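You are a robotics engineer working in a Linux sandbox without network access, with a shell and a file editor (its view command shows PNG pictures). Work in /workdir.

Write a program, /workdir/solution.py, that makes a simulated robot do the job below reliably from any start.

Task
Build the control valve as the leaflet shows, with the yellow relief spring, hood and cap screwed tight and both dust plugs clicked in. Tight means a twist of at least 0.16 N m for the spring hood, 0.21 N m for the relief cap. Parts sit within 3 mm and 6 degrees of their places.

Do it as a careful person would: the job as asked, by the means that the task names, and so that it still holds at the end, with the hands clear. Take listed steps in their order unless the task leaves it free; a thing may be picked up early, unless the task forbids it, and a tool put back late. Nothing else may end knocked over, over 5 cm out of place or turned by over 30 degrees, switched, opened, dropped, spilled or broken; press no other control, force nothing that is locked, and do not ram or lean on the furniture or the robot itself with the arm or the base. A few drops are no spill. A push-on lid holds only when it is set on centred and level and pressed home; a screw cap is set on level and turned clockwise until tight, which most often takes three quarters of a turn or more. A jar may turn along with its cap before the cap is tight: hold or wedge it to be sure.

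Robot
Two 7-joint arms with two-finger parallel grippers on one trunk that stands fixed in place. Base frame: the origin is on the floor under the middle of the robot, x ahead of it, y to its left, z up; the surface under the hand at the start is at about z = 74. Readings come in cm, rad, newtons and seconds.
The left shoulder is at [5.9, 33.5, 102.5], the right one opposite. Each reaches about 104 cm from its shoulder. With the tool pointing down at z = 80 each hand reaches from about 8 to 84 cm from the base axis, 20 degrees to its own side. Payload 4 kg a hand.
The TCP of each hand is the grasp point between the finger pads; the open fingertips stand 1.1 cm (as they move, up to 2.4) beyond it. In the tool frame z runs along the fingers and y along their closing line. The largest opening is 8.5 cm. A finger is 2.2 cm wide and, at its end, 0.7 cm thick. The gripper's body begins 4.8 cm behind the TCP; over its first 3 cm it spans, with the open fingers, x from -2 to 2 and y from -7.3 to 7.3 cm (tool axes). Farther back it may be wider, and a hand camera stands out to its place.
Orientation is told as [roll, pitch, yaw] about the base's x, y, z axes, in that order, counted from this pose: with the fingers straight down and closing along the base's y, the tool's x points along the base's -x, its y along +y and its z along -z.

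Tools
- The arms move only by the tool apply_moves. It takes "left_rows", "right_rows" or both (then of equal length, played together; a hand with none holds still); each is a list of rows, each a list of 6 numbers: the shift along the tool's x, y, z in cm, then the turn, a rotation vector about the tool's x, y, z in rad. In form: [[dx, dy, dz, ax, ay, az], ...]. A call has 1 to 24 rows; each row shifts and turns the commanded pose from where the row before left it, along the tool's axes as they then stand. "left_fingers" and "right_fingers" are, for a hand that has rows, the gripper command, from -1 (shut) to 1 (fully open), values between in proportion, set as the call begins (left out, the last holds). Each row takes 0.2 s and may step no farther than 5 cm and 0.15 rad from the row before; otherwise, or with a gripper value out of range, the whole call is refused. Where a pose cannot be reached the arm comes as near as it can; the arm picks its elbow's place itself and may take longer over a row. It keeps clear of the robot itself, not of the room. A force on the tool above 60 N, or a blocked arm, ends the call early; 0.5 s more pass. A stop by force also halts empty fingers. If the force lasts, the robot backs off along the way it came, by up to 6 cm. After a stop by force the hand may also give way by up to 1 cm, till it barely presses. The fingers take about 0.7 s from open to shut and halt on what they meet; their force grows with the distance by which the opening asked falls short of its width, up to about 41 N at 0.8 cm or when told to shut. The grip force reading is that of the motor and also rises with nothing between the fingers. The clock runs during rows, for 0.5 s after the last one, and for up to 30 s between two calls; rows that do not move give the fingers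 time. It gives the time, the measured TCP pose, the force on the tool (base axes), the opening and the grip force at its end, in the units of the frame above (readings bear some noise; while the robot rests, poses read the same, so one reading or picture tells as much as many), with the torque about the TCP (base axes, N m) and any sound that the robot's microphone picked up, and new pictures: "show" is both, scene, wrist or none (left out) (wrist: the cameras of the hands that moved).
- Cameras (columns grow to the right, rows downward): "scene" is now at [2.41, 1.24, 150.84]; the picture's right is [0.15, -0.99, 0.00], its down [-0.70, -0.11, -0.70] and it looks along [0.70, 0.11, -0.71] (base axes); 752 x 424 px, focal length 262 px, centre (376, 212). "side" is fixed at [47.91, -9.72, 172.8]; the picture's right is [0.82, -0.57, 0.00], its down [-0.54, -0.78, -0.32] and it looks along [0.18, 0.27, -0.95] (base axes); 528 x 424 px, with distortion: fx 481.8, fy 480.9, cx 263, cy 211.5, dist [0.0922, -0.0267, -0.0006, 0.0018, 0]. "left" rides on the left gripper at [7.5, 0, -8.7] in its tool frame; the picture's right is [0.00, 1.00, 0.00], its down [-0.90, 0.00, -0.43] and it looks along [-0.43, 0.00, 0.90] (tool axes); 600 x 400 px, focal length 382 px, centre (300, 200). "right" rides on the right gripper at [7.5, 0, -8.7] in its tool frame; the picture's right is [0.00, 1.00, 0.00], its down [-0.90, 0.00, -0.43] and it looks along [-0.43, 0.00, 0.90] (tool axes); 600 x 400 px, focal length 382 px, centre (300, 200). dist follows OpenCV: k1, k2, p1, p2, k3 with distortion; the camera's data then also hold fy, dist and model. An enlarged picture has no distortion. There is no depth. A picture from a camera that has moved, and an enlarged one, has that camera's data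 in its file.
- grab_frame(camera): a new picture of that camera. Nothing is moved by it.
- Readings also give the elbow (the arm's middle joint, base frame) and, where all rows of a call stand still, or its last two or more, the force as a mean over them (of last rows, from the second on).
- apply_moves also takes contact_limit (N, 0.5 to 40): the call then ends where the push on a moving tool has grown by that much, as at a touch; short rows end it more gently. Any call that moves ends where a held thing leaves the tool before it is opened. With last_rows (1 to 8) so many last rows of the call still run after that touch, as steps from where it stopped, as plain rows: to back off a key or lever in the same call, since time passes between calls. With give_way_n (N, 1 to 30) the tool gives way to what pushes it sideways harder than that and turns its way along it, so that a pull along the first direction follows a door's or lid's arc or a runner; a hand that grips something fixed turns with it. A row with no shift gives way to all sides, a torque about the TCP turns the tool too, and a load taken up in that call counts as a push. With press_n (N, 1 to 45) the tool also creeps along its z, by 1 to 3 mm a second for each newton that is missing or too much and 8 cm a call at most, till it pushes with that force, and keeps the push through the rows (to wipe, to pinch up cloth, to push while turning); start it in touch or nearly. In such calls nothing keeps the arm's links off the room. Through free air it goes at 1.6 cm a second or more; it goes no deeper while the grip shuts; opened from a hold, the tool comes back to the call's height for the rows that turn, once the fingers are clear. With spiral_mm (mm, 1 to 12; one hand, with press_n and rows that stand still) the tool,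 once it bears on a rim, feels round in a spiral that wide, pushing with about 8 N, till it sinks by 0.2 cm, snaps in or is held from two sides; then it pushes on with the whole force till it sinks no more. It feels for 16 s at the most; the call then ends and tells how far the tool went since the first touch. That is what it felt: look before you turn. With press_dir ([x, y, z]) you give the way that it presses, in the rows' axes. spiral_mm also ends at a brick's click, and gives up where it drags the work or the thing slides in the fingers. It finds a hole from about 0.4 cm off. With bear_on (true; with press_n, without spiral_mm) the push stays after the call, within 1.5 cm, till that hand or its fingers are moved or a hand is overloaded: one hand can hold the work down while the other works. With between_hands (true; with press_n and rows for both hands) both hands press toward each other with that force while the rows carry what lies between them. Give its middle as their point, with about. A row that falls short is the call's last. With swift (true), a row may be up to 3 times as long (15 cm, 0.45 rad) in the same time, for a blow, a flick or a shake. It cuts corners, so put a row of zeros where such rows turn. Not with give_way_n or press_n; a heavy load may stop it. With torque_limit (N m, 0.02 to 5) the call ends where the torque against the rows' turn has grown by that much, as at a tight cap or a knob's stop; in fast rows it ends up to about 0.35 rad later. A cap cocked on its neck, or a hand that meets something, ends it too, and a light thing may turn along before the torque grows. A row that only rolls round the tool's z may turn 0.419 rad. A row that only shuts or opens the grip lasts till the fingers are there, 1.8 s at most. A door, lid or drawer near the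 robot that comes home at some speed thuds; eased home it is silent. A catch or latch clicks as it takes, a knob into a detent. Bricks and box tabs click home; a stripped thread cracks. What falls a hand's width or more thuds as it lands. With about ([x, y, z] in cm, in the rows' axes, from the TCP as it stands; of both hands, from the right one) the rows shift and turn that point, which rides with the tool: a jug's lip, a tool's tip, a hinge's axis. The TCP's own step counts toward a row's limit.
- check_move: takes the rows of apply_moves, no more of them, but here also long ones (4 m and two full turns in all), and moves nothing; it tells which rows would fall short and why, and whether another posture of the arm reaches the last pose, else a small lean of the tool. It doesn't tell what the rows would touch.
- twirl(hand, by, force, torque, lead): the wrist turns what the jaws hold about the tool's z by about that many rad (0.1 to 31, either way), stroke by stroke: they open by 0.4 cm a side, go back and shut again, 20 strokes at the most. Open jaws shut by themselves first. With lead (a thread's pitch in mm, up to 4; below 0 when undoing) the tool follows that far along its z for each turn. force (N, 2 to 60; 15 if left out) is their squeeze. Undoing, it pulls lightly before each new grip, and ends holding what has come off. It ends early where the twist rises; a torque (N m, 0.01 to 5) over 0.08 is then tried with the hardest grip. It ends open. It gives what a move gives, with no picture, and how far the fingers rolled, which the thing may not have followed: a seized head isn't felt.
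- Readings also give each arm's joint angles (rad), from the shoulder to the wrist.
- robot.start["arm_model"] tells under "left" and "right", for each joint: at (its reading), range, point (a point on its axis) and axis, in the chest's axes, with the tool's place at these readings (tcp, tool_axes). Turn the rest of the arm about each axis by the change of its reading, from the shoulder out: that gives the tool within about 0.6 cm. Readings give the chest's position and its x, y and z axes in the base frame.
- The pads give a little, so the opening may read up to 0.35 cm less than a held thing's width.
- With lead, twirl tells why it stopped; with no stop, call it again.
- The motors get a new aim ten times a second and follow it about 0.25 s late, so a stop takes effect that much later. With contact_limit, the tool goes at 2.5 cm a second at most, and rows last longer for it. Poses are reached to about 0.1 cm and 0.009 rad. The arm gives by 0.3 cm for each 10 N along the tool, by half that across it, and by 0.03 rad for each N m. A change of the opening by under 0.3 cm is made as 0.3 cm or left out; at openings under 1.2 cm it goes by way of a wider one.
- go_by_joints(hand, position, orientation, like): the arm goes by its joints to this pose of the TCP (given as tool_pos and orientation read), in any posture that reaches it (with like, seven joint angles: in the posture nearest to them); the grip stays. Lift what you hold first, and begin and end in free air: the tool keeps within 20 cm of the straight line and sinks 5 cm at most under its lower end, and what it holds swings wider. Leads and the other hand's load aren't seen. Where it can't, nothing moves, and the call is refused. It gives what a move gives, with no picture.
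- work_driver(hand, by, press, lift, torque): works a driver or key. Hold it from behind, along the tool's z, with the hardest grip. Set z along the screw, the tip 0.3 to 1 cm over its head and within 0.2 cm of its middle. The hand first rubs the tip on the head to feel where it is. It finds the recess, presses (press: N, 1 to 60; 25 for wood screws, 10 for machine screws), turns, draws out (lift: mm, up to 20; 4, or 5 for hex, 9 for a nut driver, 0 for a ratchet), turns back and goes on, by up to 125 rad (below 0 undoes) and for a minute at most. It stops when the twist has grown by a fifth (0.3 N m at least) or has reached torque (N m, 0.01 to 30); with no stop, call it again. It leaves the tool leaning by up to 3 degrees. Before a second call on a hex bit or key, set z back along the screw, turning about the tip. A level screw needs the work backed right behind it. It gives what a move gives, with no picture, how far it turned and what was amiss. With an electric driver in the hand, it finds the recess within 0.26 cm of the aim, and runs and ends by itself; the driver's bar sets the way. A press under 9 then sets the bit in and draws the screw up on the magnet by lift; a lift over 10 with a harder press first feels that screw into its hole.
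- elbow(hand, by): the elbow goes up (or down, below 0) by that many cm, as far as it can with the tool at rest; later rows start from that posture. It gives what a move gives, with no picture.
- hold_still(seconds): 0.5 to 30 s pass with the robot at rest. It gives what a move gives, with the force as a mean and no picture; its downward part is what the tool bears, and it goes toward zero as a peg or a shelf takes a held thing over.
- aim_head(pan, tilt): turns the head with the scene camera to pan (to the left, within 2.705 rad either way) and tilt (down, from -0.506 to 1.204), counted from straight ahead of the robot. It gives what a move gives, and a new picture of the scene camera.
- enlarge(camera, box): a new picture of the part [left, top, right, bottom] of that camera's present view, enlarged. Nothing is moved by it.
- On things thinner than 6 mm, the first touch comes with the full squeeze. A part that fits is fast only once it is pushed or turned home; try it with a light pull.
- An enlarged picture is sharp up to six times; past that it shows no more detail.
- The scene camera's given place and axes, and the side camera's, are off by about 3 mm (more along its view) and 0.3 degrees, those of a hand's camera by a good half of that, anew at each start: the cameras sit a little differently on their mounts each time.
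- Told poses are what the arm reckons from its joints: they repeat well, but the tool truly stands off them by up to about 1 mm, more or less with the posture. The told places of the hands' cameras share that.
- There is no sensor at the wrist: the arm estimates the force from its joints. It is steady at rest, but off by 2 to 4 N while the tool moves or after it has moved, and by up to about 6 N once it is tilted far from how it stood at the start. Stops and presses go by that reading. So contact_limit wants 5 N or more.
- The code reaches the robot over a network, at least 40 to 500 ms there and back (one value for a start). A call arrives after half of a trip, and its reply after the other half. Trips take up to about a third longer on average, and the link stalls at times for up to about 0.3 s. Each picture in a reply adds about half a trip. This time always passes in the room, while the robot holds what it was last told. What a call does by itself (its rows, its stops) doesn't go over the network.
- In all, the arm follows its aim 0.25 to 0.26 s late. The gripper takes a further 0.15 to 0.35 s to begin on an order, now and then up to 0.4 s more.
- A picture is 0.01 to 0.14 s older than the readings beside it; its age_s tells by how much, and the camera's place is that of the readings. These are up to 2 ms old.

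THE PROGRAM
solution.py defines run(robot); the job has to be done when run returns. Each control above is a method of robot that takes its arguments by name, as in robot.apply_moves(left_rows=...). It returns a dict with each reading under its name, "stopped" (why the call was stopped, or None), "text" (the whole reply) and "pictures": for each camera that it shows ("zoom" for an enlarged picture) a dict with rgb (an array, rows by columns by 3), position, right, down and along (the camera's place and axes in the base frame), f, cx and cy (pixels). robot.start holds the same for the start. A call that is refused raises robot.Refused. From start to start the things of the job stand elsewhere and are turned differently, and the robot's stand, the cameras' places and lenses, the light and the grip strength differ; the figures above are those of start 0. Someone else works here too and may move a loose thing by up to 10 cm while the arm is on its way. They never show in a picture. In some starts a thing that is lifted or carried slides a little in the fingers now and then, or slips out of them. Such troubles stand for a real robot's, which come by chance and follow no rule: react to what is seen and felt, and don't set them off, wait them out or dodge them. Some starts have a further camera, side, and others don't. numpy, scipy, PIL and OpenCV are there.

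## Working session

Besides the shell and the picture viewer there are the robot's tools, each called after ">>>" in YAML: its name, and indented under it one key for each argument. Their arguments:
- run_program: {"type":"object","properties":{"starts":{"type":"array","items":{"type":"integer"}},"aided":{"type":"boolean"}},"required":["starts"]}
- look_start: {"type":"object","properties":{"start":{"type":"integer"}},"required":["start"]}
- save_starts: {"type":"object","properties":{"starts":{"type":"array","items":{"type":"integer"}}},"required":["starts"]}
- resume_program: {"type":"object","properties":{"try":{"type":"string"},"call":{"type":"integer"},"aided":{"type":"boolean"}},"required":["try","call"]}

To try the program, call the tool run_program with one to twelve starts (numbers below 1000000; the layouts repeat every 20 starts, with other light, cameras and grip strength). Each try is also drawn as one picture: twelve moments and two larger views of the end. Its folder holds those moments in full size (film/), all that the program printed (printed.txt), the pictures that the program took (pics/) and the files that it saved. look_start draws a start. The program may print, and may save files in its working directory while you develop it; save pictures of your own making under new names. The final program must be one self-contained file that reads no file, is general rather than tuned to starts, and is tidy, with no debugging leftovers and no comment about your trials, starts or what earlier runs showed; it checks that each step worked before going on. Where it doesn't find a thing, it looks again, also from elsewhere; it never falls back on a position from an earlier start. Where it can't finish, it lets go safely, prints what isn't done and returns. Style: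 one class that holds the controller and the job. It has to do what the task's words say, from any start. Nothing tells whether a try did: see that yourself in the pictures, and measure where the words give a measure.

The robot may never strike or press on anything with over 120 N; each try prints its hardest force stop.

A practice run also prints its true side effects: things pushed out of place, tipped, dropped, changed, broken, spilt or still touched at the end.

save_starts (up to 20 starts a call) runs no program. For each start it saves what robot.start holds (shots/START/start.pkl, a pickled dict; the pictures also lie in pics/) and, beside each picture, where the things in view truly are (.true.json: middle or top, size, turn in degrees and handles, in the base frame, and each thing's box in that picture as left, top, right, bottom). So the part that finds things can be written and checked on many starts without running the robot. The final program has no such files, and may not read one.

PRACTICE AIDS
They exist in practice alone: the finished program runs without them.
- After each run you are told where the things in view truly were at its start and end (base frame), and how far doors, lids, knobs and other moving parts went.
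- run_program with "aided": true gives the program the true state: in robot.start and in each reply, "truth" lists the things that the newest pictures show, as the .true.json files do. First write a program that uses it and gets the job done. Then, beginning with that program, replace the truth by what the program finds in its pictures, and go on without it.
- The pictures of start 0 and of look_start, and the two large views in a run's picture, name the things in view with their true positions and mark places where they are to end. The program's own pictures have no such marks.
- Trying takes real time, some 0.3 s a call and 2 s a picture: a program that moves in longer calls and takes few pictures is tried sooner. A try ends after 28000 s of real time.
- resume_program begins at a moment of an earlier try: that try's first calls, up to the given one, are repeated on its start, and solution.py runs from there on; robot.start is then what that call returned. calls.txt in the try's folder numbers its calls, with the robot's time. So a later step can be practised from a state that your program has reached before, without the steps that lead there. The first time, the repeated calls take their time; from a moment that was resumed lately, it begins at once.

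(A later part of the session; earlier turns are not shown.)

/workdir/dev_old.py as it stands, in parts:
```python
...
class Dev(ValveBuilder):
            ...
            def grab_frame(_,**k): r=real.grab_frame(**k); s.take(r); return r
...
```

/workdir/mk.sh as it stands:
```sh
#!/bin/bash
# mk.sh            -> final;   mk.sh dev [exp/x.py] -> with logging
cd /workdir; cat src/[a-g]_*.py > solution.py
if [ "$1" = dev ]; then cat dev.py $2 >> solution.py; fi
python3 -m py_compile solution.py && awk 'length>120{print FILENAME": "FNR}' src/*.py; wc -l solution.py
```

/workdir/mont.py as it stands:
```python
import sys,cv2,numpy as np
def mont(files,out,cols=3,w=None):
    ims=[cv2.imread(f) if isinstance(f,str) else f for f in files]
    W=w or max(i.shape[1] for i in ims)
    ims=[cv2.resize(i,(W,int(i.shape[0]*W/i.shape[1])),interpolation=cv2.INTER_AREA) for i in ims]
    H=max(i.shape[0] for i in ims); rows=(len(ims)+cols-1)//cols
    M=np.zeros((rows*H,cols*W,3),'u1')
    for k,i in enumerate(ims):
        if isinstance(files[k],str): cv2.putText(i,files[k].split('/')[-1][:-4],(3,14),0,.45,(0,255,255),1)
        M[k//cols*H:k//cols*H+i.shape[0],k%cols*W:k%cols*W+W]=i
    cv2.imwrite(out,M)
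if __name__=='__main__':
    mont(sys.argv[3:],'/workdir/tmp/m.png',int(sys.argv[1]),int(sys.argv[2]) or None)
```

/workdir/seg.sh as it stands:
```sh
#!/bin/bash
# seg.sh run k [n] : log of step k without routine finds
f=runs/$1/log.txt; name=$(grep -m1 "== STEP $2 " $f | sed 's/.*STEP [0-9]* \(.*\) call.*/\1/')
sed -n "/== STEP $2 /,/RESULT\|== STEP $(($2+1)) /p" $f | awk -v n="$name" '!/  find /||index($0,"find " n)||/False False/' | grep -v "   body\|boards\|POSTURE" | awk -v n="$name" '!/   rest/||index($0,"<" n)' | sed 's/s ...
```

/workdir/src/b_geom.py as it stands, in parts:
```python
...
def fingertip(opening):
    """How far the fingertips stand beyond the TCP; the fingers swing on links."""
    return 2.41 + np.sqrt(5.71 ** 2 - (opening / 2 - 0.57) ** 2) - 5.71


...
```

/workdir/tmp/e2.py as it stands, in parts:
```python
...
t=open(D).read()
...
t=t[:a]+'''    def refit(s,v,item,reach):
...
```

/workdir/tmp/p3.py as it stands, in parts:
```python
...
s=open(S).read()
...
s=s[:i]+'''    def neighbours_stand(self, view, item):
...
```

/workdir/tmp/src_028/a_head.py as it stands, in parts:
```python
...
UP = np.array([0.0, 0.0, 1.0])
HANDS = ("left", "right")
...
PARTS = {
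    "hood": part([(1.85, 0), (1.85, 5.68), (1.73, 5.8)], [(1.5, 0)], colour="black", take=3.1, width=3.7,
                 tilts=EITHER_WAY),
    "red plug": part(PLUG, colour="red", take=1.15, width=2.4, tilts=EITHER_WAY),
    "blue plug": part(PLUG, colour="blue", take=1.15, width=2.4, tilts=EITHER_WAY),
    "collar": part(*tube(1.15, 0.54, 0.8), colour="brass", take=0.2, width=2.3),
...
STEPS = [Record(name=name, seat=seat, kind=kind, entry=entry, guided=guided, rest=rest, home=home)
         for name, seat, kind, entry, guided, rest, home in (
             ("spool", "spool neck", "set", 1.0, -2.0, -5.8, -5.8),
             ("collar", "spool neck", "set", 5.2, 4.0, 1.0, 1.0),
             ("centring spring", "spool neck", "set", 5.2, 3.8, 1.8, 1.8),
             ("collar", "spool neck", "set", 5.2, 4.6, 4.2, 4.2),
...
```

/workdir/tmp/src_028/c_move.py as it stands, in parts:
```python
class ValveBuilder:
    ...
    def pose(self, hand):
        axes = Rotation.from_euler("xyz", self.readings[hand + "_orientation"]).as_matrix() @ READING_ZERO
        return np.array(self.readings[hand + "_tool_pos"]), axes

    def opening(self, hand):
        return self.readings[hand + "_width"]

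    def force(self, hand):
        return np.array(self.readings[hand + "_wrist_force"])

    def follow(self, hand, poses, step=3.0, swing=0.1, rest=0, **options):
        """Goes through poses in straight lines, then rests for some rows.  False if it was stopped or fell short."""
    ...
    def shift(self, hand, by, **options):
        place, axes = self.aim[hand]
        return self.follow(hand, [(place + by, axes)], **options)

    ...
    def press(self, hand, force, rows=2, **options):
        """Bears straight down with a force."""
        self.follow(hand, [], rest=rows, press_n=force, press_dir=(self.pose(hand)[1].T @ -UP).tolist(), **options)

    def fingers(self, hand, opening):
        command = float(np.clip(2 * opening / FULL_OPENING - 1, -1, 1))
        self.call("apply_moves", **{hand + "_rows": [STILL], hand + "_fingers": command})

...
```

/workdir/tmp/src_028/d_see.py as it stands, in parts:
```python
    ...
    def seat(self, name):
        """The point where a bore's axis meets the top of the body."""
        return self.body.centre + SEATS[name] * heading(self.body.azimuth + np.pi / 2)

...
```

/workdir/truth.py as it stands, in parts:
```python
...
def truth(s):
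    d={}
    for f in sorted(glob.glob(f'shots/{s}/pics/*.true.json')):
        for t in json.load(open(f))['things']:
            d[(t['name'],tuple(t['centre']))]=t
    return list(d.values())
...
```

>>> run_program:
  starts: [3,8,12,13,14,15,16,17,18,19]
  aided: true

```text
start 3: the program ran to its end; ended at 1376 s after 683 calls; force stops 0; side effects: none; picture: runs/028_start3/film.png
truly, at the start (base frame, cm): valve spool middle [71.9, 21.8, 80.0], turned -57.0 degrees; spring collar middle [66.0, 18.0, 76.8], turned -57.0 degrees; centring spring middle [68.9, 26.4, 77.6], turned -57.0 degrees; spring collar middle [63.0, 22.6, 76.8], turned -57.0 degrees; relief poppet middle [70.2, -9.7, 76.1], turned -106.0 degrees; yellow relief spring middle [74.3, -36.0, 77.9], turned -112.0 degrees; copper washer middle [71.9, -23.1, 77.3], turned -112.0 degrees; spring hood middle [65.1, 30.6, 79.3], turned -57.0 degrees; relief cap middle [69.9, -28.2, 78.2], turned -112.0 degrees; red dust plug middle [59.9, 27.2, 77.3], turned -57.0 degrees; blue dust plug middle [67.8, -33.3, 77.3], turned -112.0 degrees; spool parts board middle [65.7, 24.3, 75.8], turned -57.0 degrees; relief parts board middle [72.8, -29.5, 75.9], turned -112.0 degrees; green relief spring middle [76.3, -30.9, 77.9], turned -112.0 degrees
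truly, at the end (base frame, cm): valve spool middle [76.0, 3.2, 81.1], turned -77.0 degrees; spring collar middle [76.0, 3.2, 82.8], turned -64.0 degrees; centring spring middle [76.1, 3.2, 84.4], turned -101.0 degrees; spring collar middle [76.0, 3.2, 86.0], turned -79.0 degrees; relief poppet middle [76.0, -3.2, 82.3], turned -84.0 degrees; yellow relief spring middle [76.0, -3.3, 83.1], turned -59.0 degrees; copper washer middle [76.0, -3.2, 81.5], turned -126.0 degrees; spring hood middle [76.0, 3.2, 84.3], turned -79.0 degrees; relief cap middle [76.0, -3.2, 83.5], turned -103.0 degrees; red dust plug middle [76.0, 7.8, 81.5], turned -124.0 degrees; blue dust plug middle [76.0, -7.8, 81.4], turned -87.0 degrees; spool parts board middle [65.7, 24.3, 75.8], turned -57.0 degrees; relief parts board middle [72.8, -29.5, 75.9], turned -112.0 degrees; green relief spring middle [76.3, -30.9, 77.9], turned -112.0 degrees
The valve is built.

start 8: the program ran to its end; ended at 1297 s after 640 calls; force stops 0; side effects: none; picture: runs/028_start8/film.png
truly, at the start (base frame, cm): valve spool middle [75.7, 30.8, 80.0], turned -73.0 degrees; spring collar middle [69.0, 28.8, 76.8], turned -73.0 degrees; centring spring middle [74.1, 36.0, 77.6], turned -73.0 degrees; spring collar middle [67.4, 34.1, 76.8], turned -73.0 degrees; relief poppet middle [67.4, -6.2, 77.1], turned 81.0 degrees; yellow relief spring middle [65.6, -28.3, 77.9], turned -91.0 degrees; copper washer middle [58.7, -17.2, 77.3], turned -91.0 degrees; spring hood middle [71.8, 41.2, 79.3], turned -73.0 degrees; relief cap middle [58.6, -22.7, 78.2], turned -91.0 degrees; red dust plug middle [65.8, 39.4, 77.3], turned -73.0 degrees; blue dust plug middle [58.6, -28.2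, 77.3], turned -91.0 degrees; green relief spring middle [65.6, -22.8, 77.9], turned -91.0 degrees; relief parts board middle [61.8, -22.7, 75.9], turned -91.0 degrees; spool parts board middle [70.5, 35.0, 75.8], turned -73.0 degrees
truly, at the end (base frame, cm): valve spool middle [71.0, 8.2, 81.1], turned -97.0 degrees; spring collar middle [71.0, 8.2, 82.8], turned -81.0 degrees; centring spring middle [71.1, 8.1, 84.4], turned -164.0 degrees; spring collar middle [71.0, 8.2, 86.0], turned -45.0 degrees; relief poppet middle [71.0, 1.8, 82.3], turned 49.0 degrees; yellow relief spring middle [71.0, 1.8, 83.1], turned -45.0 degrees; copper washer middle [71.0, 1.8, 81.5], turned -113.0 degrees; spring hood middle [71.0, 8.2, 84.3], turned -103.0 degrees; relief cap middle [71.0, 1.8, 83.5], turned -104.0 degrees; red dust plug middle [71.0, 12.8, 81.4], turned -163.0 degrees; blue dust plug middle [71.0, -2.8, 81.4], turned -16.0 degrees; green relief spring middle [65.6, -22.8, 77.9], turned -91.0 degrees; relief parts board middle [61.8, -22.7, 75.9], turned -91.0 degrees; spool parts board middle [70.5, 35.0, 75.8], turned -73.0 degrees
The valve is built.

start 12: the program ran to its end; ended at 1639 s after 840 calls; force stops 0; side effects: cv blue on the floor; picture: runs/028_start12/film.png
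truly, at the start (base frame, cm): valve spool middle [71.3, 28.0, 80.0], turned -84.0 degrees; spring collar middle [64.3, 27.3, 76.8], turned -84.0 degrees; centring spring middle [70.8, 33.4, 77.6], turned -84.0 degrees; spring collar middle [63.8, 32.8, 76.8], turned -84.0 degrees; relief poppet middle [78.4, -9.0, 76.1], turned 7.0 degrees; yellow relief spring middle [74.2, -31.2, 77.9], turned -130.0 degrees; copper washer middle [75.9, -18.3, 77.3], turned -130.0 degrees; spring hood middle [69.4, 38.9, 79.3], turned -84.0 degrees; relief cap middle [72.4, -22.5, 78.2], turned -130.0 degrees; red dust plug middle [63.3, 38.3, 77.3], turned -84.0 degrees; blue dust plug middle [68.8, -26.7, 77.3], turned -130.0 degrees; spool parts board middle [67.0, 33.1, 75.8], turned -84.0 degrees
truly, at the end (base frame, cm): valve spool middle [71.0, 8.2, 81.1], turned -102.0 degrees; spring collar middle [71.0, 8.2, 86.0], turned -99.0 degrees; centring spring middle [71.0, 8.1, 84.4], turned -161.0 degrees; spring collar middle [71.0, 8.2, 82.8], turned -148.0 degrees; relief poppet middle [71.0, 1.8, 82.3], turned 0.0 degrees; yellow relief spring middle [71.0, 1.8, 83.1], turned -106.0 degrees; copper washer middle [71.0, 1.8, 81.5], turned -113.0 degrees; spring hood middle [71.0, 8.2, 84.3], turned -115.0 degrees; relief cap middle [71.0, 1.8, 83.5], turned -94.0 degrees; red dust plug middle [71.0, 12.8, 81.4], turned -174.0 degrees; blue dust plug middle [-35.7, -39.2, 1.2], turned 21.0 degrees; spool parts board middle [67.0, 33.1, 75.8], turned -84.0 degrees; green relief spring middle [77.7, -27.0, 77.9], turned -130.0 degrees; relief parts board middle [74.8, -24.5, 75.9], turned -130.0 degrees
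Not fitted: blue plug

start 13: the program ran to its end; ended at 1303 s after 608 calls; force stops 0; side effects: none; picture: runs/028_start13/film.png
truly, at the start (base frame, cm): valve spool middle [79.3, 28.7, 80.0], turned -55.0 degrees; spring collar middle [73.6, 24.7, 76.8], turned -55.0 degrees; centring spring middle [76.1, 33.2, 77.6], turned -55.0 degrees; spring collar middle [70.4, 29.2, 76.8], turned -55.0 degrees; relief poppet middle [60.2, -8.0, 76.1], turned -7.0 degrees; yellow relief spring middle [65.9, -28.7, 77.9], turned -102.0 degrees; copper washer middle [61.3, -16.5, 77.3], turned -102.0 degrees; spring hood middle [72.2, 37.3, 79.3], turned -55.0 degrees; relief cap middle [60.2, -21.9, 78.2], turned -102.0 degrees; red dust plug middle [67.2, 33.7, 77.3], turned -55.0 degrees; blue dust plug middle [59.0, -27.3, 77.3], turned -102.0 degrees; green relief spring middle [67.0, -23.4, 77.9], turned -102.0 degrees; relief parts board middle [63.3, -22.6, 75.9], turned -102.0 degrees
truly, at the end (base frame, cm): valve spool middle [71.0, 8.2, 81.1], turned -79.0 degrees; spring collar middle [71.0, 8.2, 86.0], turned -69.0 degrees; centring spring middle [71.0, 8.2, 84.4], turned -39.0 degrees; spring collar middle [71.0, 8.2, 82.8], turned -85.0 degrees; relief poppet middle [71.0, 1.8, 82.3], turned 6.0 degrees; yellow relief spring middle [71.0, 1.8, 83.1], turned -73.0 degrees; copper washer middle [71.0, 1.8, 81.5], turned -114.0 degrees; spring hood middle [71.0, 8.2, 84.3], turned -76.0 degrees; relief cap middle [71.0, 1.8, 83.5], turned -96.0 degrees; red dust plug middle [71.0, 12.8, 81.4], turned -139.0 degrees; blue dust plug middle [71.0, -2.8, 81.4], turned -22.0 degrees; green relief spring middle [67.0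, -23.3, 77.9], turned -102.0 degrees; relief parts board middle [63.3, -22.5, 75.9], turned -102.0 degrees; spool parts board middle [73.0, 31.0, 75.8], turned -55.0 degrees
The valve is built.

start 14: the program ran to its end; ended at 1168 s after 583 calls; force stops 0; side effects: none; picture: runs/028_start14/film.png
truly, at the start (base frame, cm): valve spool middle [65.1, 35.3, 80.0], turned -64.0 degrees; spring collar middle [58.8, 32.2, 76.8], turned -64.0 degrees; centring spring middle [62.6, 40.2, 77.6], turned -64.0 degrees; spring collar middle [56.4, 37.1, 76.8], turned -64.0 degrees; relief poppet middle [64.1, 21.5, 76.1], turned -2.0 degrees; yellow relief spring middle [77.4, -18.3, 77.9], turned -66.0 degrees; copper washer middle [66.6, -11.0, 77.3], turned -66.0 degrees; spring hood middle [59.5, 44.9, 79.3], turned -64.0 degrees; relief cap middle [68.8, -16.1, 78.2], turned -66.0 degrees; red dust plug middle [53.9, 42.1, 77.3], turned -64.0 degrees; blue dust plug middle [71.0, -21.1, 77.3], turned -66.0 degrees; spool parts board middle [59.2, 38.5, 75.8], turned -64.0 degrees
truly, at the end (base frame, cm): valve spool middle [71.0, 18.2, 81.1], turned -77.0 degrees; spring collar middle [71.0, 18.2, 82.8], turned -71.0 degrees; centring spring middle [70.9, 18.2, 84.4], turned -150.0 degrees; spring collar middle [71.0, 18.2, 86.0], turned -79.0 degrees; relief poppet middle [71.0, 11.8, 82.3], turned 43.0 degrees; yellow relief spring middle [71.0, 11.8, 83.1], turned 4.0 degrees; copper washer middle [71.0, 11.8, 81.5], turned 25.0 degrees; spring hood middle [71.0, 18.2, 84.3], turned -74.0 degrees; relief cap middle [71.0, 11.8, 83.5], turned 17.0 degrees; red dust plug middle [71.0, 22.8, 81.5], turned -154.0 degrees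; blue dust plug middle [71.0, 7.2, 81.4], turned 1.0 degrees; spool parts board middle [59.2, 38.5, 75.8], turned -64.0 degrees; relief parts board middle [71.7, -14.8, 75.9], turned -66.0 degrees; green relief spring middle [75.2, -13.3, 77.9], turned -66.0 degrees
The valve is built.

start 15: the program ran to its end; ended at 1240 s after 622 calls; force stops 0; side effects: none; picture: runs/028_start15/film.png
truly, at the start (base frame, cm): valve spool middle [72.1, 33.8, 80.0], turned -107.0 degrees; spring collar middle [65.4, 35.9, 76.8], turned -107.0 degrees; centring spring middle [73.7, 39.1, 77.6], turned -107.0 degrees; spring collar middle [67.0, 41.2, 76.8], turned -107.0 degrees; relief poppet middle [73.2, -22.3, 76.1], turned -42.0 degrees; yellow relief spring middle [68.3, -13.5, 77.9], turned -106.0 degrees; copper washer middle [64.6, -1.0, 77.3], turned -106.0 degrees; spring hood middle [74.6, 44.7, 79.3], turned -107.0 degrees; relief cap middle [63.1, -6.3, 78.2], turned -106.0 degrees; red dust plug middle [68.7, 46.5, 77.3], turned -107.0 degrees; blue dust plug middle [61.6, -11.6, 77.3], turned -106.0 degrees; relief parts board middle [66.2, -7.2, 75.9], turned -106.0 degrees; green relief spring middle [69.8, -8.2, 77.9], turned -106.0 degrees; spool parts board middle [70.1, 40.2, 75.8], turned -107.0 degrees
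truly, at the end (base frame, cm): valve spool middle [71.0, 18.2, 81.1], turned -119.0 degrees; spring collar middle [71.0, 18.2, 82.8], turned -146.0 degrees; centring spring middle [70.9, 18.2, 84.4], turned -167.0 degrees; spring collar middle [71.0, 18.2, 86.0], turned -153.0 degrees; relief poppet middle [71.0, 11.8, 82.3], turned -13.0 degrees; yellow relief spring middle [71.0, 11.8, 83.1], turned -81.0 degrees; copper washer middle [71.0, 11.8, 81.5], turned -136.0 degrees; spring hood middle [71.0, 18.2, 84.3], turned -130.0 degrees; relief cap middle [71.0, 11.8, 83.5], turned -95.0 degrees; red dust plug middle [71.0, 22.8, 81.5], turned 155.0 degrees; blue dust plug middle [71.0, 7.2, 81.4], turned -53.0 degrees; spool parts board middle [70.1, 40.2, 75.8], turned -107.0 degrees; green relief spring middle [69.8, -8.2, 77.9], turned -106.0 degrees; relief parts board middle [66.2, -7.2, 75.9], turned -106.0 degrees
The valve is built.

start 16: the program ran to its end; ended at 1087 s after 558 calls; force stops 0; side effects: none; picture: runs/028_start16/film.png
truly, at the start (base frame, cm): valve spool middle [68.8, 26.7, 80.0], turned -85.0 degrees; spring collar middle [61.8, 26.0, 76.8], turned -85.0 degrees; centring spring middle [68.3, 32.2, 77.6], turned -85.0 degrees; spring collar middle [61.3, 31.5, 76.8], turned -85.0 degrees; relief poppet middle [66.6, 15.1, 77.1], turned 177.0 degrees; yellow relief spring middle [77.6, -28.3, 77.9], turned -110.0 degrees; copper washer middle [74.7, -15.5, 77.3], turned -110.0 degrees; spring hood middle [66.9, 37.7, 79.3], turned -85.0 degrees; relief cap middle [72.9, -20.7, 78.2], turned -110.0 degrees; red dust plug middle [60.8, 37.1, 77.3], turned -85.0 degrees; blue dust plug middle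 [71.0, -25.9, 77.3], turned -110.0 degrees; spool parts board middle [64.5, 31.8, 75.8], turned -85.0 degrees; relief parts board middle [75.9, -21.8, 75.9], turned -110.0 degrees; green relief spring middle [79.4, -23.1, 77.9], turned -110.0 degrees
truly, at the end (base frame, cm): valve spool middle [71.0, 8.2, 81.1], turned -100.0 degrees; spring collar middle [71.0, 8.2, 82.8], turned -85.0 degrees; centring spring middle [70.9, 8.2, 84.4], turned -174.0 degrees; spring collar middle [71.0, 8.1, 86.0], turned -114.0 degrees; relief poppet middle [71.0, 1.8, 82.3], turned -153.0 degrees; yellow relief spring middle [71.0, 1.8, 83.1], turned -106.0 degrees; copper washer middle [71.0, 1.8, 81.5], turned -116.0 degrees; spring hood middle [71.0, 8.2, 84.3], turned -114.0 degrees; relief cap middle [71.0, 1.8, 83.5], turned -99.0 degrees; red dust plug middle [71.0, 12.8, 81.5], turned -174.0 degrees; blue dust plug middle [71.0, -2.8, 81.4], turned -35.0 degrees; spool parts board middle [64.5, 31.8, 75.8], turned -85.0 degrees; relief parts board middle [75.9, -21.8, 75.9], turned -110.0 degrees; green relief spring middle [79.4, -23.1, 77.9], turned -110.0 degrees
The valve is built.

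start 17: the program ran to its end; ended at 1127 s after 574 calls; force stops 0; side effects: none; picture: runs/028_start17/film.png
truly, at the start (base frame, cm): valve spool middle [76.1, 37.8, 80.0], turned -78.0 degrees; spring collar middle [69.2, 36.3, 76.8], turned -78.0 degrees; centring spring middle [75.0, 43.2, 77.6], turned -78.0 degrees; spring collar middle [68.1, 41.7, 76.8], turned -78.0 degrees; relief poppet middle [79.9, 9.0, 76.1], turned 149.0 degrees; yellow relief spring middle [71.9, -20.5, 77.9], turned -99.0 degrees; copper washer middle [66.7, -8.6, 77.3], turned -99.0 degrees; spring hood middle [73.0, 48.5, 79.3], turned -78.0 degrees; relief cap middle [65.8, -14.0, 78.2], turned -99.0 degrees; red dust plug middle [67.0, 47.2, 77.3], turned -78.0 degrees; blue dust plug middle [65.0, -19.4, 77.3], turned -99.0 degrees; relief parts board middle [69.0, -14.5, 75.9], turned -99.0 degrees; green relief spring middle [72.8, -15.1, 77.9], turned -99.0 degrees
truly, at the end (base frame, cm): valve spool middle [71.0, 18.2, 81.1], turned -93.0 degrees; spring collar middle [71.0, 18.2, 82.8], turned -78.0 degrees; centring spring middle [71.1, 18.2, 84.4], turned -146.0 degrees; spring collar middle [71.0, 18.2, 86.0], turned -100.0 degrees; relief poppet middle [71.0, 11.8, 82.3], turned -175.0 degrees; yellow relief spring middle [71.0, 11.8, 83.1], turned -82.0 degrees; copper washer middle [71.0, 11.8, 81.5], turned -125.0 degrees; spring hood middle [71.0, 18.2, 84.3], turned -108.0 degrees; relief cap middle [71.0, 11.8, 83.5], turned -104.0 degrees; red dust plug middle [71.0, 22.8, 81.5], turned -176.0 degrees; blue dust plug middle [71.0, 7.2, 81.4], turned -39.0 degrees; spool parts board middle [71.2, 42.4, 75.8], turned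 -78.0 degrees; relief parts board middle [69.0, -14.5, 75.9], turned -99.0 degrees; green relief spring middle [72.8, -15.1, 77.9], turned -99.0 degrees
The valve is built.

start 18: the program ran to its end; ended at 1150 s after 567 calls; force stops 0; side effects: none; picture: runs/028_start18/film.png
truly, at the start (base frame, cm): valve spool middle [66.0, 29.2, 80.0], turned -85.0 degrees; spring collar middle [59.0, 28.6, 76.8], turned -85.0 degrees; centring spring middle [65.5, 34.7, 77.6], turned -85.0 degrees; spring collar middle [58.5, 34.1, 76.8], turned -85.0 degrees; relief poppet middle [84.1, -14.3, 76.1], turned 95.0 degrees; yellow relief spring middle [68.2, -23.7, 77.9], turned -92.0 degrees; copper washer middle [61.5, -12.5, 77.3], turned -92.0 degrees; spring hood middle [64.2, 40.2, 79.3], turned -85.0 degrees; relief cap middle [61.3, -18.0, 78.2], turned -92.0 degrees; red dust plug middle [58.1, 39.7, 77.3], turned -85.0 degrees; blue dust plug middle [61.2, -23.5, 77.3], turned -92.0 degrees; relief parts board middle [64.5, -18.1, 75.9], turned -92.0 degrees; green relief spring middle [68.3, -18.2, 77.9], turned -92.0 degrees; spool parts board middle [61.7, 34.4, 75.8], turned -85.0 degrees
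truly, at the end (base frame, cm): valve spool middle [71.0, 13.2, 81.1], turned -92.0 degrees; spring collar middle [71.0, 13.2, 82.8], turned -77.0 degrees; centring spring middle [70.9, 13.2, 84.4], turned -163.0 degrees; spring collar middle [71.0, 13.2, 86.0], turned -115.0 degrees; relief poppet middle [71.0, 6.8, 82.3], turned 110.0 degrees; yellow relief spring middle [71.0, 6.8, 83.1], turned -72.0 degrees; copper washer middle [71.0, 6.8, 81.5], turned -123.0 degrees; spring hood middle [71.0, 13.2, 84.3], turned -107.0 degrees; relief cap middle [71.0, 6.8, 83.5], turned -104.0 degrees; red dust plug middle [71.0, 17.8, 81.5], turned -175.0 degrees; blue dust plug middle [71.0, 2.2, 81.4], turned -24.0 degrees; spool parts board middle [61.7, 34.4, 75.8], turned -85.0 degrees; relief parts board middle [64.5, -18.1, 75.9], turned -92.0 degrees; green relief spring middle [68.3, -18.2, 77.9], turned -92.0 degrees
The valve is built.

start 19: the program ran to its end; ended at 1190 s after 585 calls; force stops 0; side effects: none; picture: runs/028_start19/film.png
truly, at the start (base frame, cm): valve spool middle [68.2, 33.5, 80.0], turned -73.0 degrees; spring collar middle [61.5, 31.4, 76.8], turned -73.0 degrees; centring spring middle [66.6, 38.7, 77.6], turned -73.0 degrees; spring collar middle [59.9, 36.7, 76.8], turned -73.0 degrees; relief poppet middle [79.7, 8.9, 76.1], turned 31.0 degrees; yellow relief spring middle [64.6, -23.7, 77.9], turned -99.0 degrees; copper washer middle [59.3, -11.8, 77.3], turned -99.0 degrees; spring hood middle [64.2, 43.9, 79.3], turned -73.0 degrees; relief cap middle [58.5, -17.2, 78.2], turned -99.0 degrees; red dust plug middle [58.2, 42.1, 77.3], turned -73.0 degrees; blue dust plug middle [57.7, -22.7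, 77.3], turned -99.0 degrees; spool parts board middle [62.9, 37.6, 75.8], turned -73.0 degrees; green relief spring middle [65.4, -18.3, 77.9], turned -99.0 degrees; relief parts board middle [61.6, -17.7, 75.9], turned -99.0 degrees
truly, at the end (base frame, cm): valve spool middle [71.0, 13.2, 81.1], turned -89.0 degrees; spring collar middle [71.0, 13.2, 82.8], turned -72.0 degrees; centring spring middle [71.0, 13.3, 84.4], turned -164.0 degrees; spring collar middle [71.0, 13.2, 86.0], turned -112.0 degrees; relief poppet middle [71.0, 6.8, 82.3], turned 24.0 degrees; yellow relief spring middle [71.0, 6.8, 83.1], turned -72.0 degrees; copper washer middle [71.0, 6.8, 81.5], turned -129.0 degrees; spring hood middle [71.0, 13.2, 84.3], turned -95.0 degrees; relief cap middle [71.0, 6.8, 83.5], turned -96.0 degrees; red dust plug middle [71.0, 17.8, 81.5], turned -155.0 degrees; blue dust plug middle [71.0, 2.2, 81.4], turned -38.0 degrees; spool parts board middle [62.9, 37.6, 75.8], turned -73.0 degrees; green relief spring middle [65.4, -18.3, 77.9], turned -99.0 degrees; relief parts board middle [61.6, -17.7, 75.9], turned -99.0 degrees
The valve is built.
```

```bash
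cd /workdir; W=200 ./seg.sh 028_start12 10 40; grep -h "END\|CRASH" runs/028_*/log.txt; grep -c "SURVEY" runs/028_*/log.txt; grep "TRUTH MOVED\|SET DOWN\|picked False\|lowered .* False" runs/028_*/log.txt | cut -c1-200
```

```text
[1161] == STEP 10 blue plug call 530 cpu 44
[1167] rest v92 <blue plug [68.77,-26.71,76.57] a0 t0> 0.97 [-0.05,0.02,0.0] E[0.03,0.0,-0.22] t0
[1167] pick <blue plug [68.77,-26.71,76.57] a0 t0> right cost 1.90 pitch 0.41 w 2.40 from <blue plug [68.77,-26.71,76.57] a7 t0> to <blue plug [71.08,-2.76,81.37] a82 t0>
[1174] rest v94 <blue plug [68.82,-26.67,76.57] a0 t0> 0.97 [0.05,0.04,0.0] E[-0.02,-0.03,-0.22] t0
[1181] picked True 2.34 [0.09,0.74,0.0,1.63,-0.05,0.36,0.08]
[1190] held v96 blue plug 0.82 [-0.08,-0.0,-0.25] 0.63 model E[-0.13,-0.03,-0.16] t0 fit E[-0.07,-0.03,0.08] t0
[1192] lowered blue plug False None [0.0,0.9,0.4]
[1197] sighted v97 blue plug 1.28 q 0.56 E[0.21,-0.2,0.63] t11
[1199] rest v98 <blue plug [70.99,-2.91,82.0] a83 t0> 0.63 [0.07,-0.2,0.0] E[0.23,0.01,-0.65] t11
[1206] exam v99 <blue plug [71.22,-2.82,81.35] a83 t0> 0.79 E[-0.01,0.03,0.0] t11 0:0.79 90:0.33 180:0.44 4s
[1206] pick <blue plug [71.22,-2.82,81.35] a83 t0> right cost 3.04 pitch 0.41 w 2.40 from <blue plug [71.22,-2.82,81.35] a82 t0> to <blue plug [70.92,-2.71,81.37] a75 t0>
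[1217] rest v103 <blue plug [71.28,-2.77,81.35] a83 t0> 0.82 [0.06,0.06,0.0] E[-0.04,0.07,0.0] t11
[1222] TRUTH MOVED blue dust plug [71.2,-2.8,82.3] -> [45.9,-13.0,75.5] tilt 142
[1223] ! heard: thud
[1223] TRUTH MOVED blue dust plug [45.9,-13.0,75.5] -> [6.3,-33.4,1.2] tilt 72
[1225] ! heard: thud, thud
[1225] picked False 1.19 [0.09,1.09,-0.5,0.85,0.08,1.07,1.11]
[1225] TRUTH MOVED blue dust plug [6.3,-33.4,1.2] -> [-35.5,-39.1,1.2] tilt 90
[1234] exam v104 <blue plug [70.55,-3.0,83.28] a-97 t180> 0.02 E[-111.57,12.31,-81.13] t90 0:0.01 90:0.02 180:0.02 F:0.00 6s
[1234] SURVEY blue plug
[1318] exam v131 <blue plug [70.74,-2.68,83.18] a180 t180> 0.06 E[-75.15,-83.76,-81.03] t90 0:0.03 90:0.04 180:0.06 F:0.05 6s
[1318] find blue plug False False ((0.00 0.00) (0.00) (0.00 0.00)) 7s
[1412] exam v158 <blue plug [69.07,-3.77,81.55] a-179 t83> 0.10 E[-109.01,12.26,-80.47] t90 0:0.01 90:0.03 180:0.02 F:0.20 7s
[1412] find blue plug False False ((0.07 0.01) (0.05 0.02) (0.08 0.02)) 10s
[1412] SURVEY blue plug
[1500] exam v185 <blue plug [70.73,-2.68,83.17] a180 t180> 0.04 E[-75.06,-83.84,-81.02] t90 0:0.02 90:0.03 180:0.04 F:0.05 7s
[1500] find blue plug False False (() () ()) 7s
[1597] exam v212 <blue plug [69.08,-3.78,81.59] a179 t84> 0.13 E[-109.02,12.35,-80.49] t90 0:0.02 90:0.06 180:0.05 F:0.23 7s
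[1614] exam v215 <blue plug [68.79,-2.67,79.53] a-45 t7> 0.33 E[-109.91,13.58,-79.28] t90 0:0.16 90:0.27 180:0.15 F:0.43 7s
[1630] exam v218 <blue plug [68.98,-2.46,81.82] a-55 t155> 0.29 E[-110.23,13.46,-79.76] t90 0:0.12 90:0.27 180:0.00 F:0.39 7s
[1630] find blue plug False False ((0.08 0.01) (0.05 0.01) (0.08 0.02)) 24s
[1630] FAILED blue plug
[1639] END 10 MB 486 cpu 129.86
[1639] END 10 MB 486 cpu 129.86
[1303] END 11 MB 368 cpu 73.33
[1168] END 11 MB 358 cpu 52.34
[1240] END 11 MB 368 cpu 68.66
[1087] END 11 MB 368 cpu 40.41
[1127] END 11 MB 369 cpu 45.09
[1150] END 11 MB 368 cpu 47.06
[1190] END 11 MB 371 cpu 49.77
[1376] END 11 MB 361 cpu 101.97
[1297] END 11 MB 365 cpu 67.56
runs/028_start12/log.txt:3
runs/028_start13/log.txt:1
runs/028_start14/log.txt:1
runs/028_start15/log.txt:2
runs/028_start16/log.txt:1
runs/028_start17/log.txt:1
runs/028_start18/log.txt:1
runs/028_start19/log.txt:1
runs/028_start3/log.txt:2
runs/028_start8/log.txt:2
runs/028_start12/log.txt:[1192]  lowered blue plug False None [0.0,0.9,0.4]
runs/028_start12/log.txt:[1222]   TRUTH MOVED blue dust plug [71.2,-2.8,82.3] -> [45.9,-13.0,75.5] tilt 142
runs/028_start12/log.txt:[1223]   TRUTH MOVED blue dust plug [45.9,-13.0,75.5] -> [6.3,-33.4,1.2] tilt 72
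runs/028_start12/log.txt:[1225]  picked False 1.19 [0.09,1.09,-0.5,0.85,0.08,1.07,1.11]
runs/028_start12/log.txt:[1225]   TRUTH MOVED blue dust plug [6.3,-33.4,1.2] -> [-35.5,-39.1,1.2] tilt 90
runs/028_start15/log.txt:[695]   TRUTH MOVED relief cap [63.1,-6.3,78.2] -> [65.6,-8.0,78.2] tilt 0
runs/028_start15/log.txt:[697]  picked False 4.28 [0.0,0.76,-0.46,1.78,0.32,0.13,0.19]
runs/028_start19/log.txt:[154]   TRUTH MOVED relief poppet [79.7,8.9,76.1] -> [79.7,8.9,78.3] tilt 0
runs/028_start19/log.txt:[156]  SET DOWN poppet
runs/028_start19/log.txt:[156]   TRUTH MOVED relief poppet [79.7,8.9,78.3] -> [56.0,10.0,89.0] tilt 0
runs/028_start19/log.txt:[159]   TRUTH MOVED relief poppet [56.0,10.0,89.0] -> [56.0,10.1,78.8] tilt 0
runs/028_start19/log.txt:[161]   TRUTH MOVED relief poppet [56.0,10.1,78.8] -> [56.0,10.0,77.5] tilt 0
runs/028_start19/log.txt:[162]   TRUTH MOVED relief poppet [56.0,10.0,77.5] -> [56.0,10.1,76.1] tilt 0
runs/028_start3/log.txt:[256]  lowered spool False [0.07,-0.06,-0.31] [1.9,1.0,-1.3]
runs/028_start3/log.txt:[1228]   TRUTH MOVED blue dust plug [67.8,-33.3,77.3] -> [71.8,-28.0,77.3] tilt 0
runs/028_start3/log.txt:[1230]  picked False 3.65 [-0.02,0.7,-0.02,1.78,0.05,0.16,-0.04]
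runs/028_start8/log.txt:[256]  picked False 1.19 [-0.21,0.85,-0.39,1.58,0.78,0.55,-0.91]
```

```bash
cd /workdir && ls runs/028_start12 | head -30; ls runs/028_start12/film; awk '$0 ~ /^ *5[3-7][0-9]/' runs/028_start12/calls.txt | cut -c1-220 | head -60; python3 mont.py 3 500 runs/028_start12/v096.jpg runs/028_start12/v097.jpg runs/028_start12/v099.jpg runs/028_start12/v100.jpg runs/028_start12/v103.jpg runs/028_start12/v104.jpg
```

```text
calls.txt
cp_0.pkl
cp_1.pkl
cp_10.pkl
cp_2.pkl
cp_3.pkl
cp_4.pkl
cp_5.pkl
cp_6.pkl
cp_7.pkl
cp_8.pkl
cp_9.pkl
ex029.pkl
ex032.pkl
ex035.pkl
ex099.pkl
ex104.pkl
ex131.pkl
ex158.pkl
ex185.pkl
ex212.pkl
ex215.pkl
ex218.pkl
film
film.png
log.txt
pics
printed.txt
solution.py
v004.jpg
00_0s.png
01_56s.png
02_104s.png
03_181s.png
04_253s.png
05_402s.png
06_557s.png
07_806s.png
08_949s.png
09_1173s.png
10_1381s.png
11_1639s.png
530 1161.5 s enlarge
531 1164.4 s apply_moves
532 1166.1 s apply_moves
533 1167.2 s apply_moves
534 1167.5 s enlarge
535 1167.9 s grab_frame
536 1170.0 s apply_moves
537 1171.6 s apply_moves
538 1173.5 s apply_moves
539 1173.7 s enlarge
540 1174.9 s apply_moves
541 1176.6 s apply_moves
542 1177.9 s apply_moves
543 1179.2 s apply_moves
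544 1181.0 s apply_moves
545 1186.1 s apply_moves
546 1186.3 s grab_frame
547 1187.9 s apply_moves
548 1189.6 s apply_moves
549 1189.8 s enlarge
550 1191.5 s apply_moves
551 1192.9 s apply_moves
552 1196.8 s apply_moves
553 1197.0 s enlarge
554 1198.9 s apply_moves
555 1199.2 s enlarge
556 1201.0 s apply_moves
557 1201.2 s enlarge
558 1203.3 s apply_moves
559 1203.5 s enlarge
560 1206.0 s apply_moves
561 1206.3 s enlarge
562 1210.1 s grab_frame
563 1212.3 s apply_moves
564 1215.8 s apply_moves
565 1217.3 s apply_moves
566 1217.5 s enlarge
567 1218.7 s apply_moves
568 1220.4 s apply_moves
569 1221.8 s apply_moves
570 1223.3 s apply_moves
571 1224.8 s apply_moves
572 1228.8 s apply_moves
573 1229.0 s enlarge
574 1231.1 s apply_moves
575 1231.3 s enlarge
576 1233.9 s apply_moves
577 1234.1 s enlarge
578 1241.5 s apply_moves
579 1244.0 s apply_moves
```

View /workdir/tmp/m.png

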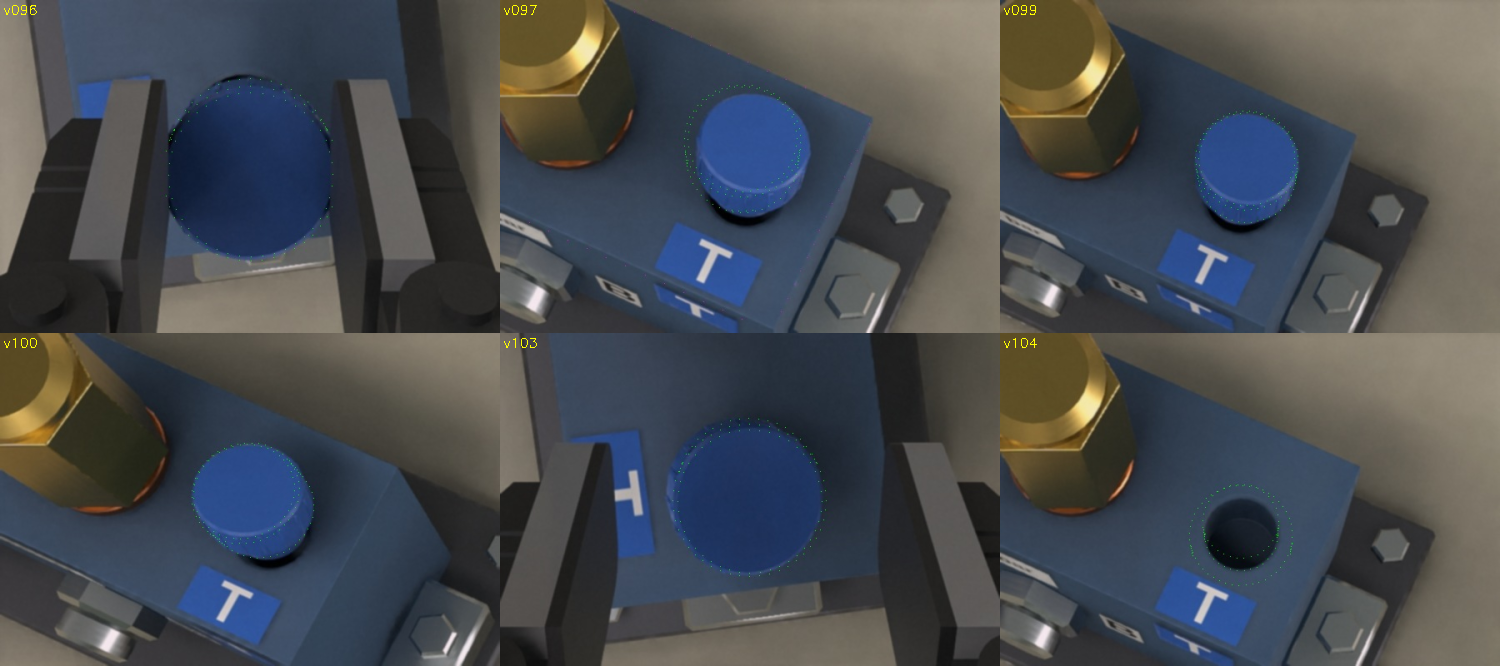

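```bash
cd /workdir && cat > exp/cock.py <<'EOF'
class X(Dev):
    def tr(s,tag):
        s.robot.grab_frame(camera='right'); s.robot.grab_frame(camera='scene'); t=s.truth['blue dust plug'][0]
        print(tag,np.round(t['centre'],2),t['tilt'],'w',s.opening('right'),'F',s.force('right'),'g',s.readings['right_gripper_force'],'tcp',s.pose('right')[0])
    def run(s):
        h='right'; s.working=h; s.aim={k:s.pose(k) for k in HANDS}; s.step=STEPS[10]
        s.tr('start')
        for w in (3.2,2.9,2.6,2.3,2.0,0):
            s.fingers(h,w); s.tr(w)
        s.shift(h,2*UP,step=.5); s.tr('lift')
def run(robot): X(robot,'/workdir/runs/028_start12/cp_10.pkl').run()
EOF
./mk.sh dev exp/cock.py
```

```text
1588 solution.py
```

>>> resume_program:
  try: "028_start12"
  call: 569
  aided: true

```text
start 12: the program ran to its end; ended at 1238 s after 23 calls; force stops 0; side effects: none; picture: runs/029_start12/film.png
truly, at the start (base frame, cm): valve spool middle [71.3, 28.0, 80.0], turned -84.0 degrees; spring collar middle [64.3, 27.3, 76.8], turned -84.0 degrees; centring spring middle [70.8, 33.4, 77.6], turned -84.0 degrees; spring collar middle [63.8, 32.8, 76.8], turned -84.0 degrees; relief poppet middle [78.4, -9.0, 76.1], turned 7.0 degrees; yellow relief spring middle [74.2, -31.2, 77.9], turned -130.0 degrees; copper washer middle [75.9, -18.3, 77.3], turned -130.0 degrees; spring hood middle [69.4, 38.9, 79.3], turned -84.0 degrees; relief cap middle [72.4, -22.5, 78.2], turned -130.0 degrees; red dust plug middle [63.3, 38.3, 77.3], turned -84.0 degrees; blue dust plug middle [68.8, -26.7, 77.3], turned -130.0 degrees; spool parts board middle [67.0, 33.1, 75.8], turned -84.0 degrees
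truly, at the end (base frame, cm): valve spool middle [71.0, 8.2, 81.1], turned -102.0 degrees; spring collar middle [71.0, 8.2, 86.0], turned -99.0 degrees; centring spring middle [71.0, 8.1, 84.4], turned -161.0 degrees; spring collar middle [71.0, 8.2, 82.8], turned -148.0 degrees; relief poppet middle [71.0, 1.8, 82.3], turned 0.0 degrees; yellow relief spring middle [71.0, 1.8, 83.1], turned -106.0 degrees; copper washer middle [71.0, 1.8, 81.5], turned -113.0 degrees; spring hood middle [71.0, 8.2, 84.3], turned -115.0 degrees; relief cap middle [71.0, 1.8, 83.5], turned -94.0 degrees; red dust plug middle [71.0, 12.8, 81.4], turned -174.0 degrees; blue dust plug middle [71.0, -2.9, 82.1], turned -51.0 degrees; relief parts board middle [74.8, -24.5, 75.9], turned -130.0 degrees; green relief spring middle [77.7, -27.0, 77.9], turned -130.0 degrees; leaflet middle [100.2, 15.0, 87.3], turned -75.0 degrees; spool parts board middle [67.0, 33.1, 75.8], turned -84.0 degrees
start [71.2 -2.8 82.3] 11 w 3.6 F [-0.5  0.7 -0.5] g 0.1 tcp [71.26 -3.3  85.07]
3.2 [71.2 -2.8 82.3] 11 w 3.18 F [-0.6  0.7 -0.6] g 0.2 tcp [71.26 -3.29 85.1 ]
2.9 [71.2 -2.8 82.3] 11 w 2.87 F [-0.5  0.7 -0.6] g 0.1 tcp [71.26 -3.29 85.1 ]
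2.6 [71.2 -2.8 82.3] 13 w 2.59 F [-0.6  0.7 -0.5] g 0.0 tcp [71.26 -3.29 85.1 ]
2.3 [71.3 -2.8 82.3] 18 w 2.31 F [-0.4  0.6 -0.1] g 0.3 tcp [71.25 -3.29 85.12]
2.0 [71.4 -3.  82.2] 25 w 2.03 F [0.9 1.2 1.1] g 0.6 tcp [71.25 -3.28 85.14]
0 [71.  -2.9 82.1] 9 w 0.0 F [ 0.6 -3.   4.9] g 27.0 tcp [71.3  -3.64 85.43]
lift [71.  -2.9 82.1] 9 w 0.0 F [ 0.3 -0.7 -2.1] g 26.5 tcp [71.21 -3.26 87.11]
```

```bash
cd /workdir; ls runs/029_start12/pics | head -30; python3 - <<'EOF'
import cv2,glob,numpy as np
fs=sorted(glob.glob('/workdir/runs/029_start12/pics/*right.png'))[-8:]
ims=[cv2.resize(cv2.imread(f)[130:330,180:420],None,fx=1.6,fy=1.6,interpolation=cv2.INTER_CUBIC) for f in fs]
cv2.imwrite('/workdir/tmp/m.png',np.vstack([np.hstack(ims[:4]),np.hstack(ims[4:8])]))
EOF
```

```text
627_right.json
627_right.png
628_scene.json
628_scene.png
630_right.json
630_right.png
631_scene.json
631_scene.png
633_right.json
633_right.png
634_scene.json
634_scene.png
636_right.json
636_right.png
637_scene.json
637_scene.png
639_right.json
639_right.png
640_scene.json
640_scene.png
642_right.json
642_right.png
643_scene.json
643_scene.png
645_right.json
645_right.png
646_scene.json
646_scene.png
648_right.json
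648_right.png
```

View /workdir/tmp/m.png

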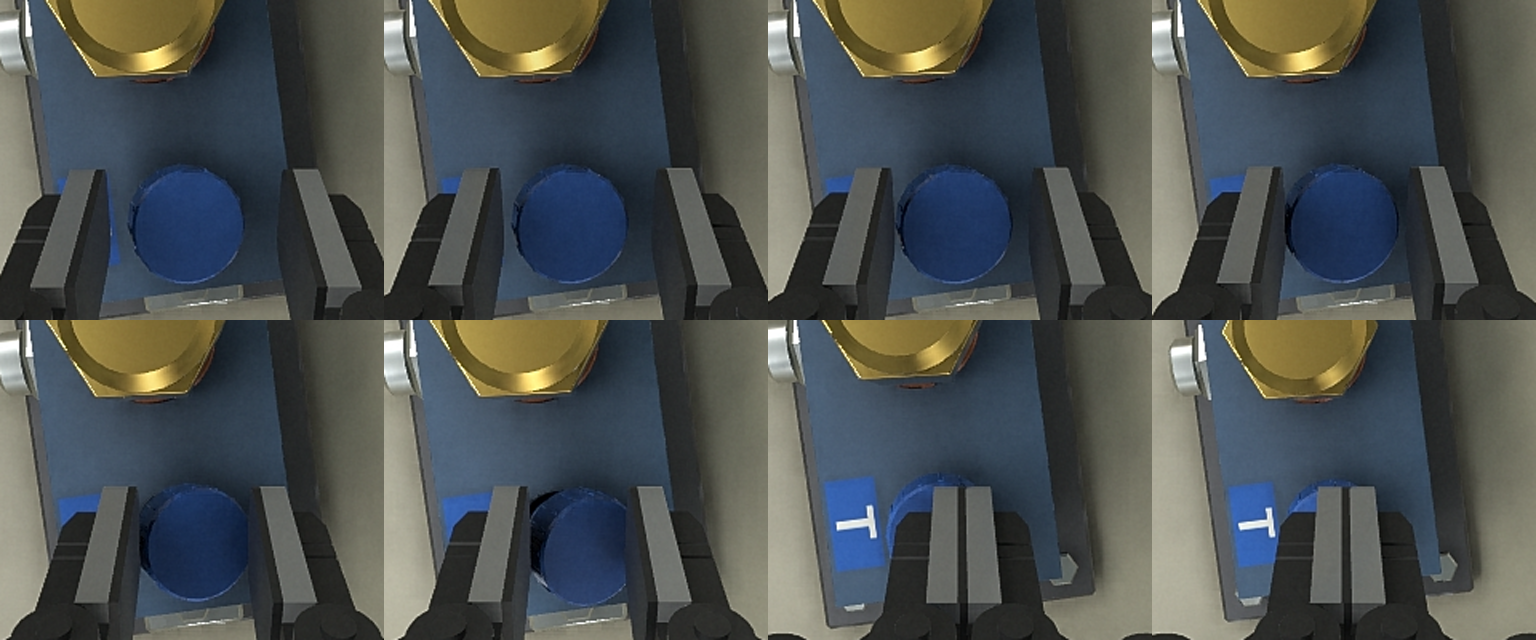

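```bash
cd /workdir; cat > exp/cock.py <<'EOF'
class X(Dev):
    def tr(s,tag):
        s.robot.grab_frame(camera='right'); s.robot.grab_frame(camera='scene'); t=s.truth['blue dust plug'][0]
        print(tag,np.round(t['centre'],2),t['tilt'],'w',s.opening('right'),'F',s.force('right'),'g',s.readings['right_gripper_force'],'tcp',s.pose('right')[0])
    def run(s):
        hand=h='right'; s.working=h; s.aim={k:s.pose(k) for k in HANDS}; step=s.step=STEPS[10]
        s.tr('start')
        s.shift(hand, 3.0 * UP)
        s.fingers(hand, 0)
        axes = s.aim[hand][1]
        place = s.seat(step.seat) + (step.rest + PARTS[step.name].height) * UP - axes @ [-1.0, 0, fingertip(0)]
        s.follow(hand, [(place + 2.0 * UP, axes), (place + 0.6 * UP, axes)], rest=1); s.tr('above')
        s.press(hand, 8, rows=10, give_way_n=2); s.tr('8')
        s.press(hand, 45, rows=16, give_way_n=2); s.tr('45')
        s.shift(h,2*UP,step=.5); s.tr('lift')
def run(robot): X(robot,'/workdir/runs/028_start12/cp_10.pkl').run()
EOF
./mk.sh dev exp/cock.py
```

```text
1593 solution.py
```

>>> resume_program:
  try: "028_start12"
  call: 569
  aided: true

```text
start 12: the program ran to its end; ended at 1235 s after 16 calls; force stops 1, the hardest at 60 N; side effects: none; picture: runs/030_start12/film.png
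truly, at the start (base frame, cm): valve spool middle [71.3, 28.0, 80.0], turned -84.0 degrees; spring collar middle [64.3, 27.3, 76.8], turned -84.0 degrees; centring spring middle [70.8, 33.4, 77.6], turned -84.0 degrees; spring collar middle [63.8, 32.8, 76.8], turned -84.0 degrees; relief poppet middle [78.4, -9.0, 76.1], turned 7.0 degrees; yellow relief spring middle [74.2, -31.2, 77.9], turned -130.0 degrees; copper washer middle [75.9, -18.3, 77.3], turned -130.0 degrees; spring hood middle [69.4, 38.9, 79.3], turned -84.0 degrees; relief cap middle [72.4, -22.5, 78.2], turned -130.0 degrees; red dust plug middle [63.3, 38.3, 77.3], turned -84.0 degrees; blue dust plug middle [68.8, -26.7, 77.3], turned -130.0 degrees; spool parts board middle [67.0, 33.1, 75.8], turned -84.0 degrees
truly, at the end (base frame, cm): copper washer middle [71.0, 1.8, 81.5], turned -113.0 degrees; spring hood middle [71.0, 8.2, 84.3], turned -115.0 degrees; relief cap middle [71.0, 1.8, 83.5], turned -94.0 degrees; red dust plug middle [71.0, 12.8, 81.4], turned -174.0 degrees; blue dust plug middle [71.0, -2.8, 81.4], turned -49.0 degrees; relief parts board middle [74.8, -24.5, 75.9], turned -130.0 degrees; leaflet middle [100.2, 15.0, 87.3], turned -75.0 degrees; spool parts board middle [67.0, 33.1, 75.8], turned -84.0 degrees
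start [71.2 -2.8 82.3] 11 w 3.6 F [-0.5  0.7 -0.5] g 0.1 tcp [71.26 -3.3  85.07]
above [71.2 -2.8 82.3] 11 w 0.0 F [ 0.8  0.5 -1.4] g 26.6 tcp [71.05 -2.79 86.55]
8 [71.1 -2.8 82. ] 9 w 0.0 F [-0.9  1.1  7.6] g 26.7 tcp [70.99 -2.68 85.53]
45 [71.  -2.8 81.4] 0 w 0.0 F [-1.9  0.3  2.3] g 26.7 tcp [70.92 -2.72 84.89]
lift [71.  -2.8 81.4] 0 w 0.0 F [ 0.5  0.2 -2.9] g 26.5 tcp [70.89 -2.65 86.83]
```

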